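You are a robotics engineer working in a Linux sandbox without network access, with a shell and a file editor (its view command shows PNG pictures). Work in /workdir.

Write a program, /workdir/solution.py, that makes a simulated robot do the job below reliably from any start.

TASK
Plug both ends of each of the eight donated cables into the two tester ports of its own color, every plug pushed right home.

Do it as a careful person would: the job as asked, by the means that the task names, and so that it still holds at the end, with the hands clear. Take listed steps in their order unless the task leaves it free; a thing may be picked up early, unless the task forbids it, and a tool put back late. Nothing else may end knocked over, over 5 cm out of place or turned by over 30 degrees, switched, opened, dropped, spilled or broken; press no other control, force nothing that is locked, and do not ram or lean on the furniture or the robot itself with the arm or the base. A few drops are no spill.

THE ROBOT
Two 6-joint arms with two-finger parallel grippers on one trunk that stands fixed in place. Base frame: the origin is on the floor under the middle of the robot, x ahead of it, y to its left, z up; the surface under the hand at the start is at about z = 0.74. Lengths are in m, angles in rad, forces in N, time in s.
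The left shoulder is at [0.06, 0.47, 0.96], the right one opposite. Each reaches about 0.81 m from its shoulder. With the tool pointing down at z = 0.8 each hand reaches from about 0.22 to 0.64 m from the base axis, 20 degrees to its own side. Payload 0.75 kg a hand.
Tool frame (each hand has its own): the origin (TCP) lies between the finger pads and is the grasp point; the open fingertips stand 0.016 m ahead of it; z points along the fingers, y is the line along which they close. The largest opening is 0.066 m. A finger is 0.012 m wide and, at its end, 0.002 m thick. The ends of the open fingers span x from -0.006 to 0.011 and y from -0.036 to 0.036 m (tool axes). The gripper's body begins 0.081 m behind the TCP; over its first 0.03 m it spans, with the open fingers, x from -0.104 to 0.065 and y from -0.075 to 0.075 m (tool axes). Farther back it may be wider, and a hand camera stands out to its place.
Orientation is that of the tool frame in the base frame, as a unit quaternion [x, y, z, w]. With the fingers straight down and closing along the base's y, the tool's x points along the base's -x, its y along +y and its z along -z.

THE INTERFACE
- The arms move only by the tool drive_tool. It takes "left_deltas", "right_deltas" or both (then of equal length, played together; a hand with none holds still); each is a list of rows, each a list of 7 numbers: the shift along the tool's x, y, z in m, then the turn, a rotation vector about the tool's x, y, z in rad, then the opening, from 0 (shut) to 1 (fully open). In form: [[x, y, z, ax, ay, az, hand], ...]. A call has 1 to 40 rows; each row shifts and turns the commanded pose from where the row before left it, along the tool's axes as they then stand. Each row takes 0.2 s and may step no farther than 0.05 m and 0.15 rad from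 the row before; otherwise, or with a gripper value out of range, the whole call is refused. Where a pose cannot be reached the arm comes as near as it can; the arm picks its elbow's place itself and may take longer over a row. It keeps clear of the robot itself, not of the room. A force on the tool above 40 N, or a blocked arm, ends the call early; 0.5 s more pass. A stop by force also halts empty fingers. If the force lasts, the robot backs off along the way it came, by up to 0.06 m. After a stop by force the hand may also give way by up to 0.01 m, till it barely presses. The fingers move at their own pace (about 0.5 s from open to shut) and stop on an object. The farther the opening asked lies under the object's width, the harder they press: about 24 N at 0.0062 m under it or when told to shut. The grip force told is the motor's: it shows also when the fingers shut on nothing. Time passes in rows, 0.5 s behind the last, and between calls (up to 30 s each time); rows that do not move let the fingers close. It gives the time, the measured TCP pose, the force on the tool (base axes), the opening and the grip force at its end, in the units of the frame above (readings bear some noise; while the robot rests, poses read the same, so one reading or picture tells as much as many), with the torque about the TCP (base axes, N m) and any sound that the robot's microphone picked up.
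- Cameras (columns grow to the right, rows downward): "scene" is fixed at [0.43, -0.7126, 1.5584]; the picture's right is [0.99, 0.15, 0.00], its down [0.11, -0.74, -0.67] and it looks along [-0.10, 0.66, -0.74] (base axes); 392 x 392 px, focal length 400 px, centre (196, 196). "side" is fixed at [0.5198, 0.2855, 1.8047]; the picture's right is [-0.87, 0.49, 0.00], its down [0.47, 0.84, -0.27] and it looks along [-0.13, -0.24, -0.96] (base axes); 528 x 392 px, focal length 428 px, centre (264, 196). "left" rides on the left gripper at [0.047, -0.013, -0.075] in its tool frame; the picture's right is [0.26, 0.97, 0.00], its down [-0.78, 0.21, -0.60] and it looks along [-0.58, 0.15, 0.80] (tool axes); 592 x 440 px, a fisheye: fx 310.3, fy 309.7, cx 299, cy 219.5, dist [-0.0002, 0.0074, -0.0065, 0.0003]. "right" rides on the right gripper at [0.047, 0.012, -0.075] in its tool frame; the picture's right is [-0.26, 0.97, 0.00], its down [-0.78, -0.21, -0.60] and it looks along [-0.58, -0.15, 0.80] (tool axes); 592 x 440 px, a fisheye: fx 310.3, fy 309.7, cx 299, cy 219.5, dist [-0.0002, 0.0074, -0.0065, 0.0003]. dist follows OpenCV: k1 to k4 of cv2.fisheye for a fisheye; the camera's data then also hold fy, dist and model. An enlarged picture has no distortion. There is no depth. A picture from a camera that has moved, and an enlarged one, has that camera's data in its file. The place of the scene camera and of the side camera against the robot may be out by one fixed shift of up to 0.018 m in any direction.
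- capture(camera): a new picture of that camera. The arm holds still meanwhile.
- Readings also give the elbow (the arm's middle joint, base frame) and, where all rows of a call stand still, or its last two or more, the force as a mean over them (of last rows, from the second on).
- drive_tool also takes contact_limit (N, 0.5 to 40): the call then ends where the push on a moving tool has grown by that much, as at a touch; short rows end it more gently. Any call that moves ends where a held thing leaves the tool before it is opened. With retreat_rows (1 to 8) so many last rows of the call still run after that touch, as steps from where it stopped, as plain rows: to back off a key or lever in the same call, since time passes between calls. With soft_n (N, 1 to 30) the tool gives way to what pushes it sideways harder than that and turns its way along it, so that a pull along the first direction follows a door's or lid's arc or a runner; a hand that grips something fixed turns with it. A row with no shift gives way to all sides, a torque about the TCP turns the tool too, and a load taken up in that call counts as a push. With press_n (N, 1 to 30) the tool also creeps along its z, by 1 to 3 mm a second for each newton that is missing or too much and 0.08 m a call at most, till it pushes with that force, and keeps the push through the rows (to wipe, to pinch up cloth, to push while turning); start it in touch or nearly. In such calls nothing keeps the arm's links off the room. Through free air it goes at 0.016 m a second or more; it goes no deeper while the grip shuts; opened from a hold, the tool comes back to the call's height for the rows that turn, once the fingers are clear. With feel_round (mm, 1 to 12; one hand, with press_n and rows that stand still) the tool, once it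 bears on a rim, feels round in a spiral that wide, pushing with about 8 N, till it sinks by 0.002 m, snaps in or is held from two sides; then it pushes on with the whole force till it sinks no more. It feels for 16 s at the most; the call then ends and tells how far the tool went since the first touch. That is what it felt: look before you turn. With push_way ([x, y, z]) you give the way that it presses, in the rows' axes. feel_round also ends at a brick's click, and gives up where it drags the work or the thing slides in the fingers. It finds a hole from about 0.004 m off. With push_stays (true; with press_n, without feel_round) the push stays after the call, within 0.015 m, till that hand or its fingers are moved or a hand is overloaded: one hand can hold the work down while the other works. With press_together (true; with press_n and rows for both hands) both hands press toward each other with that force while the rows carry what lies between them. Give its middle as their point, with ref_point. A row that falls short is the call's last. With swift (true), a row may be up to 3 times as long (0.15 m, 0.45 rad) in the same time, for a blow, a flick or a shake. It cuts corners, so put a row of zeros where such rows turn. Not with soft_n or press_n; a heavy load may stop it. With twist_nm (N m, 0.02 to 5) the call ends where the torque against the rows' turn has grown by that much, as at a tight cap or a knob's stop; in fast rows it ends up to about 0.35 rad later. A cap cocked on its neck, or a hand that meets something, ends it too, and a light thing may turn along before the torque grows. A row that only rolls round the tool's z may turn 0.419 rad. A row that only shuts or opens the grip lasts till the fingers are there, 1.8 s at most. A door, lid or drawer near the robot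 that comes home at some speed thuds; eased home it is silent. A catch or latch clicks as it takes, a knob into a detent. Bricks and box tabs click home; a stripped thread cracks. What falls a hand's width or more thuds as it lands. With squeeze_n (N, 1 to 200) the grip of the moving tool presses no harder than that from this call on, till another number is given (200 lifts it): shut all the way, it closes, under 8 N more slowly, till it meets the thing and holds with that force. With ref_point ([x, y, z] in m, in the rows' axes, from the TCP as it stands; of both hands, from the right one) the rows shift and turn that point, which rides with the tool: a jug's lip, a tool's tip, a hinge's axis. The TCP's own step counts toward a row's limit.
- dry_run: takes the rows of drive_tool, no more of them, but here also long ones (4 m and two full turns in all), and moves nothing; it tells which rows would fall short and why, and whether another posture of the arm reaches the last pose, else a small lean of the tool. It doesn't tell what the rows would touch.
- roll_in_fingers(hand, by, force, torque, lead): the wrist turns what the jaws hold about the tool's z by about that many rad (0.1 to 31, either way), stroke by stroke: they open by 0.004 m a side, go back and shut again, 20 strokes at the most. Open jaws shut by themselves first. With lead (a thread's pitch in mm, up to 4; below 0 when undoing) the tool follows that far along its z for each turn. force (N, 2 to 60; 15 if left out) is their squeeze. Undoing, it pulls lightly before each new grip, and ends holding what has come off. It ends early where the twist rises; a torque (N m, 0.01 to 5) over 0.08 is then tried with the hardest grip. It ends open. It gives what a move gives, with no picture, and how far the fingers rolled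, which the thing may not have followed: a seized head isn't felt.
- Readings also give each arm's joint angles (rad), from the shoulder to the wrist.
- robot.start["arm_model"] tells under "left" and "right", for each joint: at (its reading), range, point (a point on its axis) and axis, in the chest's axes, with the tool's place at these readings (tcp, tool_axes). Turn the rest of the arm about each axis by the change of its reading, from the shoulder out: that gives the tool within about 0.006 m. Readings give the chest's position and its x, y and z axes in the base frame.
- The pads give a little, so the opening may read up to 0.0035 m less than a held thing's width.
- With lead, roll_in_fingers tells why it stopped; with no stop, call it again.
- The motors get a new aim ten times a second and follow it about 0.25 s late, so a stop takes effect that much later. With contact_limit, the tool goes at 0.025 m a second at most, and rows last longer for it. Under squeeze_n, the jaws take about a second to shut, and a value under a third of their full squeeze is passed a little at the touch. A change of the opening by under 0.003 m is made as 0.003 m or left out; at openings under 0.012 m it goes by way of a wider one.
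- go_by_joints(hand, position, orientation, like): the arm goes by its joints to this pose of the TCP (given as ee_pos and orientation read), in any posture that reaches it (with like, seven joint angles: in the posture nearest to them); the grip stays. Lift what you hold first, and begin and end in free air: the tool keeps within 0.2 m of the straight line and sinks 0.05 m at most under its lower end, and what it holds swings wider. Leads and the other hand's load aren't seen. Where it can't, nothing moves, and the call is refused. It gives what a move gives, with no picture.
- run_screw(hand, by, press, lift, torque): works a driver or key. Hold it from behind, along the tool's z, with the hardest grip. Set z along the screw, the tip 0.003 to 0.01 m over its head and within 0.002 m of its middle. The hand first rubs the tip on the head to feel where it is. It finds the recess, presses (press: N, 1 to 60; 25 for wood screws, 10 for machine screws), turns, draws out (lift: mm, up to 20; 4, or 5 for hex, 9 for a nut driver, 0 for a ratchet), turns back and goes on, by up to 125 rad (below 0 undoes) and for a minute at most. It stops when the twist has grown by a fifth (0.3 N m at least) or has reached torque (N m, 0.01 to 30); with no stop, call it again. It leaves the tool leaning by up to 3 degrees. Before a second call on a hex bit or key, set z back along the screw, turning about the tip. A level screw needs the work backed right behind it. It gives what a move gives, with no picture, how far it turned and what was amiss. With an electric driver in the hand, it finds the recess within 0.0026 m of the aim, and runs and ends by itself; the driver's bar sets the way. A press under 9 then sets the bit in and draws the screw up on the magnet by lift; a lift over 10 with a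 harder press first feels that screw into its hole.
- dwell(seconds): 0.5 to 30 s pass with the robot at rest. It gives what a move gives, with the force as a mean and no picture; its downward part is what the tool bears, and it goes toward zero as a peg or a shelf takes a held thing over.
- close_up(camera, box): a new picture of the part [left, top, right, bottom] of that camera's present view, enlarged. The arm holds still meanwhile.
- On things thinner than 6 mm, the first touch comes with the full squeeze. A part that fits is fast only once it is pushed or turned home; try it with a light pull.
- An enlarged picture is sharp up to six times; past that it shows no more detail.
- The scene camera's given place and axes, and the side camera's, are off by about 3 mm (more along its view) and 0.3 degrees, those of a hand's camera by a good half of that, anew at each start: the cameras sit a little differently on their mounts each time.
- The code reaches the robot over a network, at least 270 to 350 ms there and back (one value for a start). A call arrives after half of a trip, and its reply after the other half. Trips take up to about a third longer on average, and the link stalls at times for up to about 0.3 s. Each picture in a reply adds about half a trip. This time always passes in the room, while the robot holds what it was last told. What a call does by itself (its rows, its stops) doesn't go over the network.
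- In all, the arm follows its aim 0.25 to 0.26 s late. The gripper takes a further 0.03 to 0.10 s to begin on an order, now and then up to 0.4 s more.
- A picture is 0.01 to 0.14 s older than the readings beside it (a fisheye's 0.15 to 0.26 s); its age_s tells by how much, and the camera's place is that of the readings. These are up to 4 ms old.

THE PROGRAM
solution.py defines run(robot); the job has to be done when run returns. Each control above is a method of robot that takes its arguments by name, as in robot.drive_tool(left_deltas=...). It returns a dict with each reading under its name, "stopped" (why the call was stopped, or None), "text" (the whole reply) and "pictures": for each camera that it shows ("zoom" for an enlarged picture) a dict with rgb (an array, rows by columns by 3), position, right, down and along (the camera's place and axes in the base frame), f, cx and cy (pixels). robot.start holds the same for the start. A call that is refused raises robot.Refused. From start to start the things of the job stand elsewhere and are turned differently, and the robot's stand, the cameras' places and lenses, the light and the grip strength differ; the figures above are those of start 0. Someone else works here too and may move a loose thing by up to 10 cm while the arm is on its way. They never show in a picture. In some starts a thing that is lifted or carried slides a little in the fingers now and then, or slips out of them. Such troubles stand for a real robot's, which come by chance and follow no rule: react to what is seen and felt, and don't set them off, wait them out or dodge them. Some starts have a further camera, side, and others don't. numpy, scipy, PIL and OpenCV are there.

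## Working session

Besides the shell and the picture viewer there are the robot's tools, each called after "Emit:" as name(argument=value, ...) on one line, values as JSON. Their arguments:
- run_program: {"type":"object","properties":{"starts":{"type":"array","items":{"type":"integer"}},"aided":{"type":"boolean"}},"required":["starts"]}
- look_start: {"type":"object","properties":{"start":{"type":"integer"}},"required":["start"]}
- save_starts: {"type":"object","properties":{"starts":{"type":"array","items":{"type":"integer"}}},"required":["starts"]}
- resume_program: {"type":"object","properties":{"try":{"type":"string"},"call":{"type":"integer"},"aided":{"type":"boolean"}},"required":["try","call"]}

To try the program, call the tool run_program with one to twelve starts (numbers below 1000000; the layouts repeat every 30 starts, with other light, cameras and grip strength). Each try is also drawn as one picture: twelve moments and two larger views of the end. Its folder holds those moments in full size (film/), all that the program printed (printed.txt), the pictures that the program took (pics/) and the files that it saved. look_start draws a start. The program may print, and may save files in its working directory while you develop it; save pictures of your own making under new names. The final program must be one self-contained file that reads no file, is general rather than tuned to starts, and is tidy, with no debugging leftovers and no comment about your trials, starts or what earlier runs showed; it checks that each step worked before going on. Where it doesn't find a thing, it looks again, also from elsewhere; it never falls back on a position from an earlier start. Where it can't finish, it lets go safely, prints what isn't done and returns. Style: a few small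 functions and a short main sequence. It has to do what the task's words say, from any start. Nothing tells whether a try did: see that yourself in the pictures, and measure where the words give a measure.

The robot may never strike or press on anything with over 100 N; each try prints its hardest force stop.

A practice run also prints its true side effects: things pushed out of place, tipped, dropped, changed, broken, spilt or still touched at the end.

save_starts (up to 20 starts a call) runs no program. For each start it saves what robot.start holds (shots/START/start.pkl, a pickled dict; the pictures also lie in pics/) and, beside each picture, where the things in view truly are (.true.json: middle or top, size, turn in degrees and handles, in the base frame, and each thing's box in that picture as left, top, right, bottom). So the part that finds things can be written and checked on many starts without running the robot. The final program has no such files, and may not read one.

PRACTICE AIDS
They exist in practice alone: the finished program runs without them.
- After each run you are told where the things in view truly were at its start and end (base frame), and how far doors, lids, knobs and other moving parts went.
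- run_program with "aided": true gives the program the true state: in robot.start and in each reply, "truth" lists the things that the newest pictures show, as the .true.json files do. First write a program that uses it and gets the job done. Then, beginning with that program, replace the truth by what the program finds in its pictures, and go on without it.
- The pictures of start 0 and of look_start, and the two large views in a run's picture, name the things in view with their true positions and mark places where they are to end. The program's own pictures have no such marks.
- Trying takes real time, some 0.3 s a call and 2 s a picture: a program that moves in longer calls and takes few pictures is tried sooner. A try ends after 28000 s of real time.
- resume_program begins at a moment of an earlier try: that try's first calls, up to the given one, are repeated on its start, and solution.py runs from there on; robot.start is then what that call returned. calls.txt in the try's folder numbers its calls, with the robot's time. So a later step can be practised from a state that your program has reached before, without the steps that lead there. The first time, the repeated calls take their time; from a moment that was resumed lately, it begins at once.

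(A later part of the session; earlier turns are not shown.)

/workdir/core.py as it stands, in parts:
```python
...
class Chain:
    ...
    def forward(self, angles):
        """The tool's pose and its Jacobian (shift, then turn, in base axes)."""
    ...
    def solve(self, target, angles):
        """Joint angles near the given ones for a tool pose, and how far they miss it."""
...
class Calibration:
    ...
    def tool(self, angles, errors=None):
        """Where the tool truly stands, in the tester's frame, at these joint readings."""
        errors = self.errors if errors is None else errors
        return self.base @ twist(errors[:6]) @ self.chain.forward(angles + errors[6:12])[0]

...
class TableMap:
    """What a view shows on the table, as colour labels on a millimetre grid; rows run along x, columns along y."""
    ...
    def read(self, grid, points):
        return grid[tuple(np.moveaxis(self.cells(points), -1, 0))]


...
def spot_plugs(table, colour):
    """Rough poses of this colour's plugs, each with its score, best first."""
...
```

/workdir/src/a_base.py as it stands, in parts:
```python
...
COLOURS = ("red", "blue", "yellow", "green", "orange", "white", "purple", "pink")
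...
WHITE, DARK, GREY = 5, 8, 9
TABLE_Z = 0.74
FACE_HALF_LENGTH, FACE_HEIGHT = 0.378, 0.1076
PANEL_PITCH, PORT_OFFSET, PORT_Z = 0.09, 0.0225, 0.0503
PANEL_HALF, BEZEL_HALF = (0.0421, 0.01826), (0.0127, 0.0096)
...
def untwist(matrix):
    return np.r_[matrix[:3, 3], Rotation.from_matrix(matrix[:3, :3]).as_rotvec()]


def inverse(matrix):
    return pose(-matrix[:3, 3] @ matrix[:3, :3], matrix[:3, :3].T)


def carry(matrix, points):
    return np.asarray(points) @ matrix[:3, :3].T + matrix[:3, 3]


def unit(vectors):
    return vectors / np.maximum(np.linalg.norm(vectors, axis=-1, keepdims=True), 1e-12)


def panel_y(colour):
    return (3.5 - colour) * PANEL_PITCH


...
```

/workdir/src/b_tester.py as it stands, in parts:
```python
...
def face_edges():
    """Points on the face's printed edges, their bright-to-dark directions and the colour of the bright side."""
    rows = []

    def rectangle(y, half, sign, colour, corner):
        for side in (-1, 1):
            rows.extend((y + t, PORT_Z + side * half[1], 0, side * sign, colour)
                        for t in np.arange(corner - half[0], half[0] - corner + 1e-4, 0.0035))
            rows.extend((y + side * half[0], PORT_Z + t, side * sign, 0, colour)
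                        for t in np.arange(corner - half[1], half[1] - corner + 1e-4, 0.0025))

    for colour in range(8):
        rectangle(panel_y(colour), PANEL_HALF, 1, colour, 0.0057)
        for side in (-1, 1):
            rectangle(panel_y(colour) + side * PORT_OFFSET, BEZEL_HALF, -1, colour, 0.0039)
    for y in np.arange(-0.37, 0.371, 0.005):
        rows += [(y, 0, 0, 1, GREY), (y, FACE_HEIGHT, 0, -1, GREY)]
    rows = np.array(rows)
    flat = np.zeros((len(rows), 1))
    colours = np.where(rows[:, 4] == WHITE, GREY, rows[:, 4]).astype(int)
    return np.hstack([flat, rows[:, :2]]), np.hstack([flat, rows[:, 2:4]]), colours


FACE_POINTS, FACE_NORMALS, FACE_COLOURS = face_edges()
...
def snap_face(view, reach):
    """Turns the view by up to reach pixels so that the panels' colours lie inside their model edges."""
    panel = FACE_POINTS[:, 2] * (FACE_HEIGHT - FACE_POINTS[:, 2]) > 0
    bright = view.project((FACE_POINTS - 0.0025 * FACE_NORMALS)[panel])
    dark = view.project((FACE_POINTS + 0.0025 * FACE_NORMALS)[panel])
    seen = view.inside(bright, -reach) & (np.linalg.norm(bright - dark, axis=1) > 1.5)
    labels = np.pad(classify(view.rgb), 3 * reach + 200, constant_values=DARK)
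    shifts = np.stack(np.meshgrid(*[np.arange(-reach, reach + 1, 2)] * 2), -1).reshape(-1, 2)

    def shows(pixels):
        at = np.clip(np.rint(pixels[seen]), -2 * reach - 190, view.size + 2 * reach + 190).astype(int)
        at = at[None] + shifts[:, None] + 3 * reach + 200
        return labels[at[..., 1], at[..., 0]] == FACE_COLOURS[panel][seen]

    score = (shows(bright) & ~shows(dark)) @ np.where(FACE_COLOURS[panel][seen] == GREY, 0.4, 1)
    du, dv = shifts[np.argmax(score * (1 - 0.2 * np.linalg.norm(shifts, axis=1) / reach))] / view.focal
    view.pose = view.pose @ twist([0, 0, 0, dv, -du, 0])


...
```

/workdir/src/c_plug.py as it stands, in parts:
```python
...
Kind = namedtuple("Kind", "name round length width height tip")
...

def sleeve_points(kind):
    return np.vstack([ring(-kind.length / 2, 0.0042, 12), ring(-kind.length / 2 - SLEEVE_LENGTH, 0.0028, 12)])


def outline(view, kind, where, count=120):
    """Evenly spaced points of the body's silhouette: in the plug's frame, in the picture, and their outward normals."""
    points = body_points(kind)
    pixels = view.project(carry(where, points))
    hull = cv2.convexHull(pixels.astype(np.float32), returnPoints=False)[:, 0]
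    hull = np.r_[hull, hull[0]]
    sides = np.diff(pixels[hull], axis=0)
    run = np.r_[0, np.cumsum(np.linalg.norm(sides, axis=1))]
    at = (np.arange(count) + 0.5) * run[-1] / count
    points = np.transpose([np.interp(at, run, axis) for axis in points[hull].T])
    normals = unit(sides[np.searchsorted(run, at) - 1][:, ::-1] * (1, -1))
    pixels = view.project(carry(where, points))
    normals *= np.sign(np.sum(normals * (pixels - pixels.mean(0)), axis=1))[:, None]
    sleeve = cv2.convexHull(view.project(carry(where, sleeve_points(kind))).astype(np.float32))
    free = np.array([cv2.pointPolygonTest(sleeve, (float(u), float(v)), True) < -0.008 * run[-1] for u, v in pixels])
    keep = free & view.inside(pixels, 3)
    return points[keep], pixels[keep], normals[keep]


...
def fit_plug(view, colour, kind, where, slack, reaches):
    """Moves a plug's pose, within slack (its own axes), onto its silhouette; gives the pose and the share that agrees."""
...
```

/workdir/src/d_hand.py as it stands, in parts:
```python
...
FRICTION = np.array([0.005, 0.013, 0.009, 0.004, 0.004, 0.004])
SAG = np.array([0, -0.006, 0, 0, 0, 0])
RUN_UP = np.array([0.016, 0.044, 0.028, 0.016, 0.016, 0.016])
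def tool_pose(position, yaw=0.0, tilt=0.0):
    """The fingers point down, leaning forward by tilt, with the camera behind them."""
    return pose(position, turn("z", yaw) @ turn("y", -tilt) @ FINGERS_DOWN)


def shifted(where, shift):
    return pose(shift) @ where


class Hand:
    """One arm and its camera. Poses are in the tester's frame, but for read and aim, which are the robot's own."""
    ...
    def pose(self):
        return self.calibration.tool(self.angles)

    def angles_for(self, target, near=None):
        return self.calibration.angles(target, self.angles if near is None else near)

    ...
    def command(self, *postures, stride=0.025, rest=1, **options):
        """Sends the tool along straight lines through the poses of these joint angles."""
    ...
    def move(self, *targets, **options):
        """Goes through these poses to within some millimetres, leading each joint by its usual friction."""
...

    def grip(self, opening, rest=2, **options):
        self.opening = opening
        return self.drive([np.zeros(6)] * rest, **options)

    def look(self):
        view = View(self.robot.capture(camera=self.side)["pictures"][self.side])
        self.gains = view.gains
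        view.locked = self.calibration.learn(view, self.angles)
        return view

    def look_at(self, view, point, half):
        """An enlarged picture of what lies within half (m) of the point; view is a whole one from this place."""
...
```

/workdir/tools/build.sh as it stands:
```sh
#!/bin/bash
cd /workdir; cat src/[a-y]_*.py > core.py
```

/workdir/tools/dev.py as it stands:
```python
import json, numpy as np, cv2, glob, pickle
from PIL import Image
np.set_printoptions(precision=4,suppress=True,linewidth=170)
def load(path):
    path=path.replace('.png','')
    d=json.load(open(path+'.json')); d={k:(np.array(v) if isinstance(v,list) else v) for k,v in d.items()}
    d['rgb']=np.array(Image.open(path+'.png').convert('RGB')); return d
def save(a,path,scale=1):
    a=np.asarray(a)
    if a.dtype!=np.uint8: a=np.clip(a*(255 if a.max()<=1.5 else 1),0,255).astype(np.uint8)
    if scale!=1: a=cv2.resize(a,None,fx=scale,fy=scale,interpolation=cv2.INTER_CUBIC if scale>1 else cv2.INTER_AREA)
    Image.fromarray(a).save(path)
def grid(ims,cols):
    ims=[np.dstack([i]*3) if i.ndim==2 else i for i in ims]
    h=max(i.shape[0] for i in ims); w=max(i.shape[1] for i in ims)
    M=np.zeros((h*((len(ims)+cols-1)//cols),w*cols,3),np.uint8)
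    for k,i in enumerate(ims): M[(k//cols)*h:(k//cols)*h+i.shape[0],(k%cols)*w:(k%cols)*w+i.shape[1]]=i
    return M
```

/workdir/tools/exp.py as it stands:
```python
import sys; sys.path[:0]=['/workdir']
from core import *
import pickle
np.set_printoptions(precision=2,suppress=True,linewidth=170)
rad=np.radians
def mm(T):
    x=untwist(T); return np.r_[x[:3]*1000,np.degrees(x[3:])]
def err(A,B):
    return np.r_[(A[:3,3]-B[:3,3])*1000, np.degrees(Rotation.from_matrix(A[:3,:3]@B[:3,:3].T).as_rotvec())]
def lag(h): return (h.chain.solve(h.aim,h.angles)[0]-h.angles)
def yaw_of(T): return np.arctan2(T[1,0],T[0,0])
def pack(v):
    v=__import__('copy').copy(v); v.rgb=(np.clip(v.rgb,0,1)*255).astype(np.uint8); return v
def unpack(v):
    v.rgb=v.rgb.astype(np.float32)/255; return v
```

```bash
cd /workdir; python3 - <<'E'
s=open('src/a_base.py').read()
s=s.replace("FACE_HALF_LENGTH, FACE_HEIGHT = 0.378, 0.1076","FACE_HALF_LENGTH, FACE_BOTTOM, FACE_TOP = 0.378, 0.0012, 0.1088").replace("0.0225, 0.0503","0.0225, 0.0515")
open('src/a_base.py','w').write(s)
s=open('src/b_tester.py').read()
s=s.replace("[(y, 0, 0, 1, GREY), (y, FACE_HEIGHT, 0, -1, GREY)]","[(y, FACE_BOTTOM, 0, 1, GREY), (y, FACE_TOP, 0, -1, GREY)]")
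s=s.replace("FACE_POINTS[:, 2] * (FACE_HEIGHT - FACE_POINTS[:, 2]) > 0","abs(FACE_POINTS[:, 2] - PORT_Z) < 0.03").replace("FACE_HEIGHT","FACE_TOP")
open('src/b_tester.py','w').write(s)
s=open('src/c_plug.py').read()
a=s.index('Kind = '); b=s.index('def outline')
s=s[:a]+'''Kind = namedtuple("Kind", "name round width height tip")
USB_A = Kind("USB-A", False, 0.017, 0.0109, 0.009)
USB_C = Kind("USB-C", False, 0.014, 0.0102, 0.006)
NETWORK = Kind("network", False, 0.015, 0.0138, 0.013)
VIDEO = Kind("video", False, 0.021, 0.0118, 0.009)
SMALL_JACK = Kind("small jack", True, 0.0122, 0.0122, 0.014)
LARGE_JACK = Kind("large jack", True, 0.0147, 0.0147, 0.030)
BARREL = Kind("barrel", True, 0.0128, 0.0128, 0.010)
PORT_KINDS = ((USB_A, USB_C), (NETWORK,) * 2, (SMALL_JACK,) * 2, (VIDEO,) * 2,
              (LARGE_JACK,) * 2, (USB_C,) * 2, (BARREL,) * 2, (USB_A, BARREL))
HALF_BODY, SLEEVE_LENGTH, CORNER = 0.014, 0.012, 0.0019


def ring(x, radius, count=32):
    angles = np.arange(count) * 2 * np.pi / count
    return np.c_[np.full(count, x), radius * np.cos(angles), radius * np.sin(angles)]


def body_points(kind):
    """Points whose hull is the plug's body; the origin is its middle, x points to the tip."""
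    core = np.array([HALF_BODY, kind.width / 2, kind.height / 2]) - CORNER
    if kind.round:
        front = [ring(core[0] + CORNER * np.sin(a), core[1] + CORNER * np.cos(a)) for a in np.linspace(0, np.pi / 2, 4)]
        return np.vstack(front + [ring(-0.0123, kind.width / 2 - 0.0001), ring(-HALF_BODY, core[1])])
    eighth = unit(np.array([(i, j, 4 - i - j) for i in range(5) for j in range(5 - i)], float))
    signs = np.array([(i, j, k) for i in (-1, 1) for j in (-1, 1) for k in (-1, 1)])
    return ((core + CORNER * eighth)[None] * signs[:, None]).reshape(-1, 3)


SLEEVE = np.vstack([ring(-HALF_BODY, 0.0044, 12), ring(-HALF_BODY - SLEEVE_LENGTH, 0.0028, 12)])


'''+s[b:]
s=s.replace("sleeve_points(kind)","SLEEVE")
open('src/c_plug.py','w').write(s)
s=open('src/d_hand.py').read()
s=s.replace('''    def grip(''','''    def arrive(self, target, way, tolerance, tries=4):
        """Comes to target along way, again and again, till the joints' friction is made up for.

        Gives the joint lead that does so and the run-up that makes it repeat.
        """
        goal = self.angles_for(target)[0]
        axes = self.calibration.tool(goal)[:3, :3] @ self.chain.forward(goal)[0][:3, :3].T
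        signs = np.sign(np.linalg.solve(self.chain.forward(goal)[1], np.r_[way @ axes, 0, 0, 0]))
        lead, run_up = SAG + FRICTION * signs, RUN_UP * signs
        for _ in range(tries):
            self.command(goal + lead - run_up, goal + lead, stride=0.01, soft_n=30)
            lead = lead + goal - self.angles
            print('  arrive', np.round(1000 * (self.pose[:3, 3] - target[:3, 3]), 1), np.round(1000 * (self.angles - goal), 1))
            if np.linalg.norm(untwist(inverse(target) @ self.pose) * (1, 1, 1, 0.04, 0.04, 0.04)) < tolerance:
                break
        return lead, run_up

    def grip(''')
open('src/d_hand.py','w').write(s)
E
bash tools/build.sh
cat >> tools/exp.py <<'E'
FLAT=[.005,.005,1e-4,1e-4,1e-4,.15]
def tour(h):
    sg=1 if h.side=='left' else -1; found={}
    for y,z,yaw,x in ((0.3,0.2,0,-0.25),(0.18,0.18,15,-0.25),(0.05,0.18,-10,-0.25),(0.1,0.1,10,-0.12),(0.3,0.1,-10,-0.12)):
        h.move(tool_pose([x,sg*y,z],rad(sg*yaw),rad(18))); v=h.look(); t=TableMap(v)
        for c in range(8):
            for sc,w in spot_plugs(t,c):
                if sc>1.1 and not any(np.linalg.norm(w[:3,3]-o[:3,3])<0.015 for o in found.get(c,[])): found.setdefault(c,[]).append(w)
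    return found
def grab(h,c,w,tilt=20,dx=-0.004,zt=0.0205):
    G=lambda w,up=0: tool_pose(np.r_[carry(w,[dx,0,0])[:2],zt+up],yaw_of(w),rad(tilt))
    h.opening=0.05
    h.move(shifted(h.pose,[0,0,0.12-h.pose[2,3]]),G(w,0.1),G(w,0.04)); v=h.look(); z=h.look_at(v,w[:3,3],0.034)
    fits=[]
    for k in set(PORT_KINDS[c]):
        w0=w.copy(); w0[2,3]=k.height/2
        f=fit_plug(z,c,k,w0,FLAT,(0.005,0.003,0.0015,0.001)); fits.append((f[1],k,f[0]))
    sh,k,w=max(fits,key=lambda f:f[0]); print('plug',COLOURS[c],k.name,[round(f[0],2) for f in fits],mm(w))
    h.opening=k.width+0.014
    h.arrive(G(w,0.008),np.array([0,0,-1.]),0.002,2); h.arrive(G(w),np.array([0,0,-1.]),0.001)
    h.grip(0.0,3); v=h.look(); z=h.look_at(v,w[:3,3],0.03)
    w2,sh=fit_plug(z,c,k,w,FLAT,(0.004,0.002,0.001,0.001))
    held=inverse(h.pose)@w2; print('gripped',h.width,h.reply[h.side+'_grasp_force'],'share',sh,'moved',mm(inverse(w)@w2),'held',mm(inverse(tool_pose([0,0,0],0,rad(tilt)).T.T)@np.eye(4))[:0],mm(tool_pose([0,0,0],0,rad(tilt))@held))
    return k,held
def inhand(h,c,k,held,tag=''):
    v=h.look(); w=h.pose@held; z=h.look_at(v,w[:3,3],0.03)
    w2,sh=fit_plug(z,c,k,w,[.004,.001,.004,.01,.1,.02],(0.003,0.0015,0.001))
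    print(' inhand',tag,v.locked,h.calibration.last[0],'share %.2f'%sh,'shift',mm(inverse(w)@w2)); return inverse(h.pose)@w2
def tip(h,k,held,port):
    w=inverse(port)@h.pose@held; return np.r_[carry(w,[HALF_BODY+k.tip,0,0])*1000,mm(w)[3:]]
def say(h,k,held,port,tag):
    t=h.reply['text']; 
    print(' ',tag,'tip',tip(h,k,held,port),'F',h.force,h.reply['stopped'] or '',[l for l in t.split('\n') if 'sound' in l or 'click' in l or 'felt' in l or 'sank' in l])
E
cat > solution.py <<'E'
import sys; sys.path[:0]=['/workdir/tools']
from exp import *
def run(robot):
    L,R=Hand(robot,'left'),Hand(robot,'right')
    R.move(tool_pose([-0.2,-0.3,0.25]))
    found=tour(L); h=L
    for c in (2,0):
      for n,w in enumerate(sorted(found[c],key=lambda w:-w[1,3])):
        k,held=grab(h,c,w)
        port=pose([0,panel_y(c)+PORT_OFFSET*(1-2*n),PORT_Z])
        at=lambda gap,up=0: port@pose([-HALF_BODY-k.tip-gap,0,up])@inverse(held)
        h.move(shifted(h.pose,[-0.01,0,0.06])); inhand(h,c,k,held,'lifted')
        h.move(at(0.05,0.02),at(0.03)); inhand(h,c,k,held,'front')
        lead,run_up=h.arrive(at(0.008),np.array([1.,0,0]),0.0004)
        q=lambda gap: h.angles_for(at(gap))[0]+lead
        h.command(q(0.008)-run_up,q(0.008),q(-0.003),stride=0.005,soft_n=30); say(h,k,held,port,'in3')
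        for d in (k.tip,k.tip+0.005,k.tip+0.010,k.tip+0.015):
            h.command(q(-d),stride=0.003); say(h,k,held,port,'push %.0f'%(d*1000))
            if h.reply['stopped']: break
        if c==2 and n==0: print(h.reply['text'])
        inhand(h,c,k,held,'in')
        h.command(q(-k.tip)); say(h,k,held,port,'relax')
        h.grip(k.width+0.012,3); h.move(shifted(h.pose,[-0.015,0,0.05])); v=h.look(); z=h.look_at(v,port[:3,3]-[0.01,0,0],0.04)
        w=port@pose([-HALF_BODY,0,0]); w2,sh=fit_plug(z,c,k,w,[.01,.0003,.0003,.003,.01,.01],(0.008,0.004,0.002,0.001)); print(' after',sh,mm(inverse(w)@w2))
        if n==0:
            h.move(tool_pose([-0.25,panel_y(c),0.18],0,rad(18))); t=TableMap(h.look()); sp=[s for s in spot_plugs(t,c) if s[1][0,3]<-0.03]; print([(round(s[0],2),mm(s[1])[[0,1,5]]) for s in sp[:3]])
            sorted(found[c],key=lambda w:-w[1,3])[1][:]=sp[0][1]
    h.move(tool_pose([-0.2,0.3,0.25]))
E
```

```text
(no output)
```

Emit:
run_program(starts=[2])

```text
start 2: the program crashed; ended at 66 s after 43 calls; force stops 0; side effects: none; picture: runs/012_start2/film.png
truly, at the start (base frame, m): red cable middle [0.394, 0.255, 0.743]; red plug middle [0.497, 0.263, 0.745], turned -98.0 degrees; red plug middle [0.484, 0.219, 0.745], turned -98.0 degrees; blue cable middle [0.322, 0.341, 0.743]; blue plug middle [0.417, 0.365, 0.747], turned -89.0 degrees; blue plug middle [0.423, 0.32, 0.747], turned -89.0 degrees; yellow cable middle [0.357, 0.163, 0.743]; yellow plug middle [0.458, 0.18, 0.746], turned -93.0 degrees; yellow plug middle [0.45, 0.136, 0.746], turned -93.0 degrees; green cable middle [0.368, -0.016, 0.743]; green plug middle [0.463, 0.007, 0.746], turned -90.0 degrees; green plug middle [0.468, -0.038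, 0.746], turned -90.0 degrees; orange cable middle [0.313, 0.058, 0.743]; orange plug middle [0.424, 0.094, 0.747], turned -78.0 degrees; orange plug middle [0.411, 0.056, 0.747], turned -76.0 degrees; white cable middle [0.366, -0.118, 0.743]
truly, at the end (base frame, m): red cable middle [0.394, 0.255, 0.743]; red plug middle [0.497, 0.263, 0.745], turned -98.0 degrees; red plug middle [0.484, 0.219, 0.745], turned -98.0 degrees; blue cable middle [0.322, 0.341, 0.743]; blue plug middle [0.417, 0.365, 0.747], turned -89.0 degrees; blue plug middle [0.423, 0.32, 0.747], turned -89.0 degrees; yellow cable middle [0.423, 0.194, 0.743]; yellow plug middle [0.521, 0.183, 0.746], turned -112.0 degrees; yellow plug middle [0.511, 0.155, 0.746], turned -101.0 degrees; green cable middle [0.368, -0.016, 0.743]; green plug middle [0.463, 0.007, 0.746], turned -90.0 degrees; green plug middle [0.468, -0.038, 0.746], turned -90.0 degrees; orange cable middle [0.313, 0.058, 0.743]; orange plug middle [0.424, 0.094, 0.747], turned -78.0 degrees; orange plug middle [0.411, 0.056, 0.747], turned -76.0 degrees; white cable middle [0.366, -0.118, 0.743]
1.   2.3 -1.8  2.4]
  arrive [ 2.2 -1.2  0.4] [-3.2  3.4 -8.7  7.8 -0.6 -6.1]
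  arrive [ 0.2 -0.1 -0.5] [ 1.4  1.3  0.8 -9.1 -2.2  4.5]
gripped 0.0112 29.0 share 0.525 moved [-0.37  0.26  0.11 -0.   -0.    0.49] held [] [  3.36   0.73 -13.53  -0.06   0.15   0.73]
 inhand lifted True 107 share 0.58 shift [-1.29 -0.45  1.01 -0.03  1.1  -0.22]
 inhand front True 132 share 0.54 shift [-0.95 -0.41  0.98 -0.02  0.62 -0.22]
  arrive [-0.5 -1.3 -0.7] [ 0.7  2.9 -4.1  9.1  2.6 -5.2]
  arrive [-0.3 -0.1  0.1] [ 1.1  0.4 -1.6 -1.2  4.  -1.8]
  in3 tip [ 1.32  0.62  0.28 -0.    0.29  0.56] F [-11.3   5.9   4.3]  []
  push 14 tip [ 4.44  0.26 -6.76  0.63  1.68  0.59] F [-19.6   9.4   4.4]  []
  push 19 tip [ 5.5   0.47 -9.59  0.81  2.27  0.4 ] F [-22.5  11.3   4.6]  []
  push 24 tip [  6.32   0.5  -11.99   0.95   2.63   0.32] F [-26.   12.2   4.5]  []
  push 29 tip [  9.11   0.54 -16.56   1.33   3.19   0.29] F [-25.7  11.1   1.4]  []
time_s: 56.3
left_ee_pos: [0.5236, 0.1892, 0.79]
left_orientation: [-0.012, 0.99, -0.004, 0.138]
left_force: [-25.7, 11.1, 1.4]
left_torque: [-0.17, -0.19, 0.13]
left_width: 0.0112
left_grasp_force: 28.9
left_joint angles: [0.599, 0.726, 0.0, 1.417, -0.215, 0.778, 0.759]
left_elbow: [0.2608, 0.332, 1.145]
right_ee_pos: [0.3339, -0.2796, 0.9897]
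right_orientation: [0.02, 0.999, 0.022, -0.02]
right_force: [0.8, 0.9, -0.3]
right_torque: [-0.02, 0.02, -0.05]
right_width: 0.0659
right_grasp_force: 0.0
right_joint angles: [0.572, -0.051, 0.0, 1.869, 0.061, 1.333, 0.597]
right_elbow: [0.0968, -0.4459, 1.263]
left joints allow a turn about the tool's z of: [3.665, -2.269]
chest position: [-0.0003, 0.0002, 0.9599]
chest axes: [[1.0, 0.0, 0.0004], [0.0, 1.0, -0.0002], [-0.0004, 0.0002, 1.0]]
 inhand in True 148 share 0.36 shift [ -0.41  -0.16   0.9   -0.04 -13.37   0.59]
  relax tip [  9.79   0.55 -16.83   0.5    1.63   0.07] F [10.2 -7.8 -6.9]  []
 after 0.0 [0. 0. 0. 0. 0. 0.]
[(np.float64(0.75), array([-138.5,  195.5,  150. ])), (np.float64(0.68), array([-184. ,  167. ,  127.5])), (np.float64(0.6), array([-33., 129.,   0.]))]
Traceback (most recent call last):
  File "solution.py", line 27, in run
    sorted(found[c],key=lambda w:-w[1,3])[1][:]=sp[0][1]
    ~~~~~~~~~~~~~~~~~~~~~~~~~~~~~~~~~~~~~^^^
IndexError: list index out of range
```

```bash
cd /workdir; head -14 runs/012_start2/printed.txt; ls runs/012_start2/pics | tr '\n' ' '; python3 - <<'E'
import sys; sys.path[:0]=['tools']
from dev import *
F=sorted(glob.glob('runs/012_start2/pics/*zoom.png'))
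save(grid([load(f)['rgb'] for f in F],3),'v/z.png',0.8)
E
```

```text
plug yellow small jack [np.float64(0.8)] [-96.84 106.28   6.25   0.    -0.    -2.48]
  arrive [ 2.7 -1.5  0.1] [ -1.2   5.7 -10.8  -2.2   0.8  -2.2]
  arrive [-0.1 -0.4  0.6] [-0.1 -1.8  1.   2.3 -1.8  2.4]
  arrive [ 2.2 -1.2  0.4] [-3.2  3.4 -8.7  7.8 -0.6 -6.1]
  arrive [ 0.2 -0.1 -0.5] [ 1.4  1.3  0.8 -9.1 -2.2  4.5]
gripped 0.0112 29.0 share 0.525 moved [-0.37  0.26  0.11 -0.   -0.    0.49] held [] [  3.36   0.73 -13.53  -0.06   0.15   0.73]
 inhand lifted True 107 share 0.58 shift [-1.29 -0.45  1.01 -0.03  1.1  -0.22]
 inhand front True 132 share 0.54 shift [-0.95 -0.41  0.98 -0.02  0.62 -0.22]
  arrive [-0.5 -1.3 -0.7] [ 0.7  2.9 -4.1  9.1  2.6 -5.2]
  arrive [-0.3 -0.1  0.1] [ 1.1  0.4 -1.6 -1.2  4.  -1.8]
  in3 tip [ 1.32  0.62  0.28 -0.    0.29  0.56] F [-11.3   5.9   4.3]  []
  push 14 tip [ 4.44  0.26 -6.76  0.63  1.68  0.59] F [-19.6   9.4   4.4]  []
  push 19 tip [ 5.5   0.47 -9.59  0.81  2.27  0.4 ] F [-22.5  11.3   4.6]  []
  push 24 tip [  6.32   0.5  -11.99   0.95   2.63   0.32] F [-26.   12.2   4.5]  []
000_left.json 000_left.png 000_right.json 000_right.png 000_scene.json 000_scene.png 000_side.json 000_side.png 004_left.json 004_left.png 006_left.json 006_left.png 009_left.json 009_left.png 011_left.json 011_left.png 014_left.json 014_left.png 016_left.json 016_left.png 018_zoom.json 018_zoom.png 025_left.json 025_left.png 026_zoom.json 026_zoom.png 029_left.json 029_left.png 030_zoom.json 030_zoom.png 032_left.json 032_left.png 033_zoom.json 033_zoom.png 044_left.json 044_left.png 045_zoom.json 045_zoom.png 050_left.json 050_left.png 051_zoom.json 051_zoom.png 053_left.json 053_left.png 
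```

View /workdir/v/z.png

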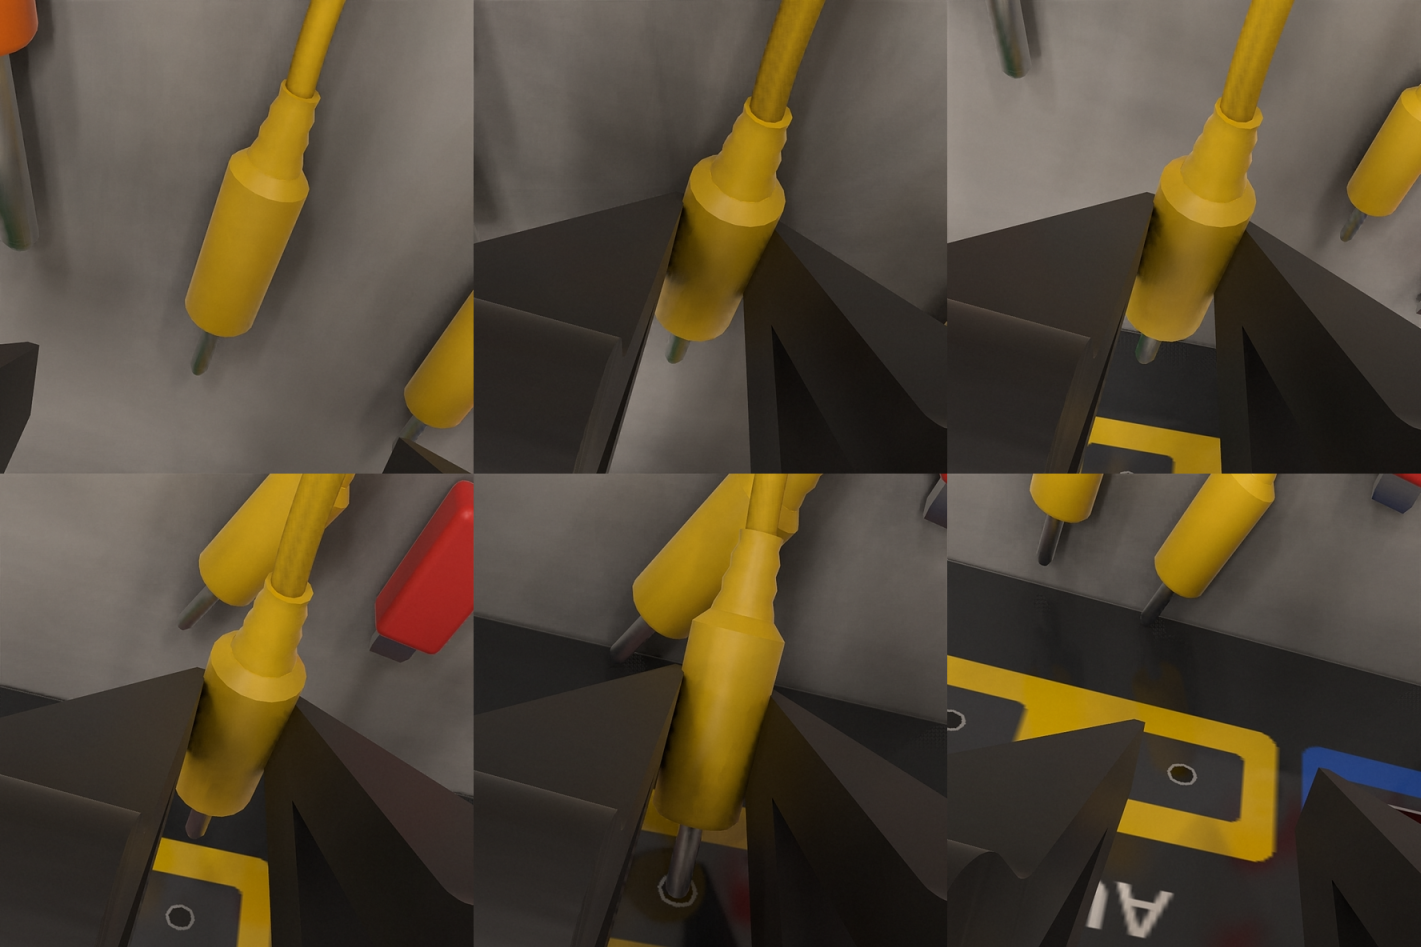

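```bash
cd /workdir; cat > solution.py <<'E'
import sys; sys.path[:0]=['/workdir/tools']
from exp import *
def run(robot):
    L,R=Hand(robot,'left'),Hand(robot,'right'); log=[]
    R.move(tool_pose([-0.2,-0.3,0.25]))
    for h,sg in ((L,1),(R,-1)):
        for y,z,yaw,x in ((0.3,0.2,0,-0.25),(0.1,0.1,10,-0.12),(0.3,0.1,-10,-0.12)):
            h.move(tool_pose([x,sg*y,z],rad(sg*yaw),rad(18))); v=h.look()
        h.grip(0)
        rng=np.random.default_rng(0)
        for y in (0.3,0.1):
            T=tool_pose([-0.016,sg*y,0.06],0,rad(40))
            h.move(shifted(T,[-0.03,0,0.02])); lead,ru=h.arrive(shifted(T,[-0.01,0,0]),np.array([1.,0,0]),0.001,2)
            goal=h.angles_for(T)[0]; J=h.chain.forward(goal)[1]; K=np.array([80,80,80,200,200,50.])
            base=goal+lead
            for i,F in enumerate([(0,0,0),(4,0,0),(8,0,0),(12,0,0),(16,0,0),(20,0,0),(20,4,0),(20,-4,0),(20,0,4),(20,0,-4),(12,0,0),(4,0,0)]):
                h.command(base+J[:3].T@np.array(F)/K+(rng.normal(size=6)*0.004 if i>5 else 0),stride=0.004,rest=4,soft_n=30)
                log.append((h.side,y,lag(h),h.chain.forward(h.angles)[1].T@np.r_[h.force,h.reply[h.side+'_torque']],h.angles,F))
                if i in (0,2,5,11): print(F,err(h.pose,T),h.force,h.reply['stopped'])
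                if i in (2,5): v=h.look(); print('   look',v.locked,h.calibration.last[0],h.calibration.last[1]*np.repeat([1000,57.3],3))
            h.move(shifted(T,[-0.05,0,0.04]))
        h.move(tool_pose([-0.2,sg*0.3,0.25]))
    pickle.dump(log,open('log.pkl','wb'))
E
sed -i "s/^            print('  arrive'/            0 and print('  arrive'/" src/d_hand.py; bash tools/build.sh
```

```text
(no output)
```

Emit:
run_program(starts=[2])

```text
start 2: the program ran to its end; ended at 210 s after 89 calls; force stops 11, the hardest at 54 N; side effects: none; picture: runs/013_start2/film.png
truly, at the start (base frame, m): red cable middle [0.394, 0.255, 0.743]; red plug middle [0.497, 0.263, 0.745], turned -98.0 degrees; red plug middle [0.484, 0.219, 0.745], turned -98.0 degrees; blue cable middle [0.322, 0.341, 0.743]; blue plug middle [0.417, 0.365, 0.747], turned -89.0 degrees; blue plug middle [0.423, 0.32, 0.747], turned -89.0 degrees; yellow cable middle [0.357, 0.163, 0.743]; yellow plug middle [0.458, 0.18, 0.746], turned -93.0 degrees; yellow plug middle [0.45, 0.136, 0.746], turned -93.0 degrees; green cable middle [0.368, -0.016, 0.743]; green plug middle [0.463, 0.007, 0.746], turned -90.0 degrees; green plug middle [0.468, -0.038, 0.746], turned -90.0 degrees; orange cable middle [0.313, 0.058, 0.743]; orange plug middle [0.424, 0.094, 0.747], turned -78.0 degrees; orange plug middle [0.411, 0.056, 0.747], turned -76.0 degrees; white cable middle [0.366, -0.118, 0.743]
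truly, at the end (base frame, m): red cable middle [0.394, 0.255, 0.743]; red plug middle [0.497, 0.263, 0.745], turned -98.0 degrees; red plug middle [0.484, 0.219, 0.745], turned -98.0 degrees; blue cable middle [0.322, 0.341, 0.743]; blue plug middle [0.417, 0.365, 0.747], turned -89.0 degrees; blue plug middle [0.423, 0.32, 0.747], turned -89.0 degrees; yellow cable middle [0.357, 0.163, 0.743]; yellow plug middle [0.458, 0.18, 0.746], turned -93.0 degrees; yellow plug middle [0.45, 0.136, 0.746], turned -93.0 degrees; green cable middle [0.368, -0.016, 0.743]; green plug middle [0.463, 0.007, 0.746], turned -90.0 degrees; green plug middle [0.468, -0.038, 0.746], turned -90.0 degrees; orange cable middle [0.313, 0.058, 0.743]; orange plug middle [0.424, 0.094, 0.747], turned -78.0 degrees; orange plug middle [0.411, 0.056, 0.747], turned -76.0 degrees; white cable middle [0.366, -0.118, 0.743]
(0, 0, 0) [ 0.48 -0.6   0.24  0.04  0.09  0.03] [-7.4  1.6  3.8] None
(8, 0, 0) [ 2.25 -0.78  0.91 -0.39  0.1   0.24] [-24.2   3.7   6.5] None
   look True 174 [-0.16 -0.41  0.12 -0.19 -0.06 -0.  ]
(20, 0, 0) [ 2.61 -0.97  0.66 -1.02  0.08  0.74] [-3.8  1.8  1.5] stopped in row 16 (left hand): the force on the tool passed its limit at 50 N (the readings are from after the stop); the commanded pose is now the measured one
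   look True 168 [-0.15 -0.21  0.13 -0.01 -0.02 -0.  ]
(4, 0, 0) [ 2.4  -1.   -0.01 -0.31 -0.62 -0.37] [-13.5  -0.1   2. ] None
(0, 0, 0) [ 0.25  0.24 -0.23 -0.11  0.22  0.01] [-5.7  5.3  3. ] None
(8, 0, 0) [ 2.97  0.67  1.99 -0.52  0.21  0.85] [-15.6   7.5   1. ] None
   look True 298 [-0.11 -0.22 -0.14 -0.02 -0.01  0.02]
(20, 0, 0) [ 3.31  0.66  1.77 -1.16  0.56  1.96] [-31.3  11.   -3.7] None
   look True 302 [-0.28 -0.2  -0.56 -0.   -0.02 -0.01]
(4, 0, 0) [ 2.94  0.24  1.6   0.1  -0.33  0.71] [-9.4  3.1  7. ] None
(0, 0, 0) [ 0.7  -0.37 -0.21 -0.13  0.02 -0.16] [-5.7 -3.2  3.9] None
(8, 0, 0) [ 2.12 -0.17  0.12  0.73 -0.02 -1.19] [-18.4  -3.8   3.9] None
   look True 160 [-0.56 -0.63 -0.36  0.   -0.02  0.01]
(20, 0, 0) [ 2.13 -0.8  -0.6   0.39  0.21 -1.2 ] [-11.   -2.7   6.6] stopped in row 4 (right hand): the force on the tool passed its limit at 52 N (the readings are from after the stop); the commanded pose is now the measured one
   look True 156 [ 0.16  0.47  1.25 -0.35  0.43 -0.5 ]
(4, 0, 0) [ 3.14  2.19 -0.63  0.05  0.19 -0.39] [-18.2  -2.3   4.7] None
(0, 0, 0) [-0.27  0.42 -0.35  0.06  0.   -0.36] [-9.  -9.5  2.7] None
(8, 0, 0) [ 2.57 -1.23  0.27  0.34  0.45 -0.89] [-16.3  -8.3   0. ] None
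   look True 270 [-0.32 -0.28 -0.3  -0.02 -0.16  0.06]
(20, 0, 0) [ 2.59 -1.34 -0.74  1.21  1.   -1.99] [-25.3  -5.6  -4. ] None
   look True 270 [-0.46  0.41 -0.56 -0.05 -0.13  0.04]
(4, 0, 0) [ 1.83 -1.94 -0.75 -0.08 -0.32 -1.  ] [-10.9  -7.5   5.1] None
```

```bash
cd /workdir; python3 - <<'E'
import pickle,numpy as np
np.set_printoptions(precision=2,suppress=True,linewidth=170)
log=pickle.load(open('runs/013_start2/log.pkl','rb'))
for g in range(4):
    L=log[12*g:12*g+12]
    print(L[0][:2],L[0][4])
    for l in L[:12 if g%2 else 4]: print('   ',np.round(l[2]*1000,1),l[3])
    if g%2:
        lg=np.array([l[2] for l in L]); t=np.array([l[3] for l in L])
        print([ (round(np.polyfit(lg[:,j],t[:,j],1)[0]),round((np.polyval(np.polyfit(lg[:,j],t[:,j],1),lg[:,j])-t[:,j]).std(),2)) for j in range(6)])
E
```

```text
('left', 0.3) [ 0.37  0.49  2.03 -1.68  0.24  2.02]
    [-12.    5.6  -0.5 -33.4   6.6  20.1] [ 0.16 -0.66  1.84  0.22  0.11  0.04]
    [-18.8  -2.5 -12.8 -61.1   6.5  42. ] [ 0.31  1.13  4.8   0.47 -0.08  0.  ]
    [-22.2 -10.5 -31.6 -46.1  14.7  27. ] [ 1.41  0.87  7.78  0.7  -0.34 -0.04]
    [-28.8 -18.5 -49.6 -47.3  15.7  14.9] [ 1.74  2.65 10.82  1.11 -0.84  0.07]
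('left', 0.1) [ 0.77  0.74  1.51 -0.91  0.57  1.52]
    [  1.8   7.1 -11.2   9.9   5.4  -0.8] [-0.57 -0.56  1.59  0.24  1.    0.05]
    [-12.4   0.8 -15.6   7.2  -0.2  -2.3] [0.88 0.25 3.01 0.69 1.13 0.02]
    [-28.1  -5.6 -24.4  -6.1  -2.8   1.3] [ 1.77  2.08  5.31  1.14  1.67 -0.07]
    [-45.6 -12.4 -34.7  -8.6  -6.8  -5.8] [ 2.74  4.23  7.92  1.76  2.13 -0.11]
    [-61.2 -18.2 -46.2 -15.2  -5.3  -7.4] [ 4.43  4.62  9.1   2.22  2.26 -0.11]
    [-77.5 -25.3 -53.5 -28.9 -10.6  -2.9] [ 5.45  7.12 11.68  2.83  2.78 -0.14]
    [-103.   -20.9  -36.   -28.6  -13.4    0.6] [ 8.95  3.69  7.55  2.45  1.09 -0.11]
    [-50.4 -29.3 -59.6 -36.2 -18.   -0.6] [ 3.2   8.91 12.94  3.18  3.43  0.12]
    [-71.1 -50.  -62.1 -46.4 -19.9   7.9] [ 5.25 11.99 13.63  3.38  2.79 -0.05]
    [-83.7   1.8 -31.9 -20.5 -19.9  -2.1] [ 6.96 -1.51  6.89  2.1   2.26  0.  ]
    [-47.6 -19.4 -20.2 -22.9 -13.7   4.9] [4.89 1.47 2.82 1.28 0.08 0.06]
    [ -9.6   2.2  -7.4   5.8 -11.2  -7. ] [ 1.68 -2.5   0.84  0.37  0.67  0.01]
[(-81, np.float64(0.66)), (-248, np.float64(1.44)), (-233, np.float64(0.46)), (-56, np.float64(0.35)), (-49, np.float64(0.88)), (4, np.float64(0.08))]
('right', 0.3) [ 0.5   0.55  1.9  -1.34  0.34  1.82]
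    [ -5.5  10.  -12.4   4.8  -0.1 -12.1] [-0.56 -0.93  1.34  0.19  0.71  0.04]
    [-12.7   2.4 -23.8 -15.    1.2  -1.9] [ 0.8   0.52  4.65  0.56  0.45 -0.11]
    [-22.7  -6.1 -40.7  -5.4   0.8 -25.8] [1.72 1.09 5.94 0.95 0.17 0.03]
    [-31.6 -13.8 -51.  -49.9  -0.9  16.4] [ 2.25  4.45 11.44  1.58  0.93 -0.11]
('right', 0.1) [ 0.84  0.87  1.24 -0.78  0.73  1.44]
    [ 0.6  3.4 -2.5 -8.7 -1.7  9.6] [-1.    0.4   3.06  0.46  2.01  0.04]
    [-11.5  -2.3  -8.  -21.8  -1.   16.8] [ 0.78  0.47  2.92  0.74  1.57 -0.03]
    [-30.7 -10.1 -11.9 -32.9  -8.   24.4] [ 2.39  2.78  5.3   1.42  2.2  -0.04]
    [-50.3 -17.3 -19.  -35.8 -11.2  15.4] [ 3.31  4.47  7.2   2.03  2.66 -0.08]
    [-68.1 -22.5 -27.3 -49.2 -13.4  28.1] [ 4.43  6.59  9.5   2.5   3.34 -0.21]
    [-86.4 -28.9 -34.4 -59.3 -14.8  20.7] [7.   6.21 8.26 3.04 2.49 0.02]
    [-65.2 -36.1 -40.6 -56.5 -26.5  20. ] [ 4.87  8.21 10.57  2.94  3.73 -0.07]
    [-105.5  -21.7  -18.5  -60.6   -8.9   14.1] [7.7  3.07 6.19 2.79 1.7  0.06]
    [-80.3 -55.9 -45.8 -66.1 -21.3  12.3] [ 6.64 11.87 11.1   3.61  2.52 -0.04]
    [-93.4   0.4 -13.4 -46.9 -22.9  11.8] [ 7.34 -0.78  6.06  2.51  2.96  0.13]
    [-54.1 -24.3  -9.2 -32.5 -16.7  10.9] [5.39 1.63 2.14 1.55 0.   0.07]
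    [ -9.6  -0.7  -2.5 -14.7 -10.7   7.1] [ 0.61 -1.14  2.13  0.59  1.62  0.11]
[(-81, np.float64(0.55)), (-212, np.float64(1.37)), (-209, np.float64(1.01)), (-55, np.float64(0.17)), (-52, np.float64(0.85)), (-12, np.float64(0.06))]
```

```bash
cd /workdir; cat >> tools/exp.py <<'E'
GAINS=np.array([80,230,220,60,60,20.])
def push(h,k,held,port,lead,run_up,fmax=24,step=0.0015,verbose=True):
    at=lambda d: port@pose([d-HALF_BODY-k.tip,0,0])@inverse(held)
    q=lambda d: h.angles_for(at(d))[0]
    depth=lambda: carry(inverse(port)@h.pose@held,[HALF_BODY+k.tip,0,0])[0]
    h.command(q(-0.008)+lead-run_up,q(-0.008)+lead,q(-0.002)+lead,stride=0.005,soft_n=30); say(h,k,held,port,'start')
    force,trim=0,np.zeros(6)
    for i in range(45):
        d=depth(); goal=q(d); trim+=0.7*(goal-h.angles)
        J=h.chain.forward(goal)[1]; way=(h.pose[:3,:3]@h.read[:3,:3].T).T@[1,0,0]
        h.command(q(d+step)+lead+trim+J[:3].T@way*force/GAINS,stride=0.003,soft_n=30)
        adv=depth()-d
        if verbose: say(h,k,held,port,'f=%.1f'%force)
        if h.reply['stopped'] or force>=fmax: break
        force=min(max(0,force+1500*(step-adv)),fmax)
    print('  trim',trim*1000,'lead',lead*1000)
    h.command(q(depth())+lead+trim-FRICTION*np.sign(run_up),stride=0.003,soft_n=30); say(h,k,held,port,'relax')
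def say(h,k,held,port,tag):
    std=('time_s','left','right','chest')
    print(' ',tag,np.round(tip(h,k,held,port),1),np.round(h.force),[l[:150] for l in h.reply['text'].split('\n') if not l.startswith(std)] or '')
E
cat > solution.py <<'E'
import sys; sys.path[:0]=['/workdir/tools']
from exp import *
def run(robot):
    L,R=Hand(robot,'left'),Hand(robot,'right')
    R.move(tool_pose([-0.2,-0.3,0.25]))
    found=tour(L); h=L
    for c in (2,0,1,4):
      for n,w in enumerate(sorted(found[c],key=lambda w:-w[1,3])[:1]):
        k,held=grab(h,c,w)
        port=pose([0,panel_y(c)+PORT_OFFSET*(1-2*n),PORT_Z])
        at=lambda gap,up=0: port@pose([-HALF_BODY-k.tip-gap,0,up])@inverse(held)
        h.move(shifted(h.pose,[-0.01,0,0.06])); inhand(h,c,k,held,'lifted')
        h.move(at(0.05,0.02),at(0.03)); inhand(h,c,k,held,'front')
        lead,run_up=h.arrive(at(0.008),np.array([1.,0,0]),0.0004)
        push(h,k,held,port,lead,run_up)
        inhand(h,c,k,held,'in')
        h.grip(k.width+0.012,3); h.move(shifted(h.pose,[-0.015,0,0.05])); v=h.look(); z=h.look_at(v,port[:3,3]-[0.01,0,0],0.04)
        w=port@pose([-HALF_BODY,0,0]); w2,sh=fit_plug(z,c,k,w,[.01,.0003,.0003,.003,.01,.01],(0.008,0.004,0.002,0.001)); print(' after',sh,mm(inverse(w)@w2))
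    h.move(tool_pose([-0.2,0.3,0.25]))
    print('.'*3000)
E
```

```text
(no output)
```

Emit:
run_program(starts=[2])

```text
start 2: the program ran to its end; ended at 303 s after 209 calls; force stops 2, the hardest at 40 N; side effects: none; picture: runs/014_start2/film.png
truly, at the start (base frame, m): red cable middle [0.394, 0.255, 0.743]; red plug middle [0.497, 0.263, 0.745], turned -98.0 degrees; red plug middle [0.484, 0.219, 0.745], turned -98.0 degrees; blue cable middle [0.322, 0.341, 0.743]; blue plug middle [0.417, 0.365, 0.747], turned -89.0 degrees; blue plug middle [0.423, 0.32, 0.747], turned -89.0 degrees; yellow cable middle [0.357, 0.163, 0.743]; yellow plug middle [0.458, 0.18, 0.746], turned -93.0 degrees; yellow plug middle [0.45, 0.136, 0.746], turned -93.0 degrees; green cable middle [0.368, -0.016, 0.743]; green plug middle [0.463, 0.007, 0.746], turned -90.0 degrees; green plug middle [0.468, -0.038, 0.746], turned -90.0 degrees; orange cable middle [0.313, 0.058, 0.743]; orange plug middle [0.424, 0.094, 0.747], turned -78.0 degrees; orange plug middle [0.411, 0.056, 0.747], turned -76.0 degrees; white cable middle [0.366, -0.118, 0.743]
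truly, at the end (base frame, m): red cable middle [0.417, 0.319, 0.759]; red plug middle [0.515, 0.279, 0.749], turned -25.0 degrees; red plug middle [0.505, 0.352, 0.749], turned 15.0 degrees; blue cable middle [0.443, 0.252, 0.76]; blue plug middle [0.532, 0.277, 0.792], turned -90.0 degrees; blue plug middle [0.43, 0.348, 0.747], turned 13.0 degrees; yellow cable middle [0.435, 0.201, 0.763]; yellow plug middle [0.522, 0.185, 0.746], turned -119.0 degrees; yellow plug middle [0.533, 0.187, 0.792], turned -90.0 degrees; green cable middle [0.368, -0.016, 0.743]; green plug middle [0.463, 0.007, 0.746], turned -90.0 degrees; green plug middle [0.468, -0.038, 0.746], turned -90.0 degrees; orange cable middle [0.407, 0.007, 0.763]; orange plug middle [0.443, 0.119, 0.748], turned -37.0 degrees; orange plug middle [0.531, 0.007, 0.792], turned -90.0 degrees; white cable middle [0.366, -0.118, 0.743]
...............................................................................................................................................................................................................................................................................................................................................................................................................................................................................................................................................................................................................................................................................................................................................................................................................................................................................................................................................................................................................................................................................................................................................................................................................................................................................................................................................................................................................................................................................................................................................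....................................................................................................................................................................................................................................................................................................................................................................................................................................................................................................................................................................................................................................................................................................................................................................................................................................................................................................................................................................................................................................................
```

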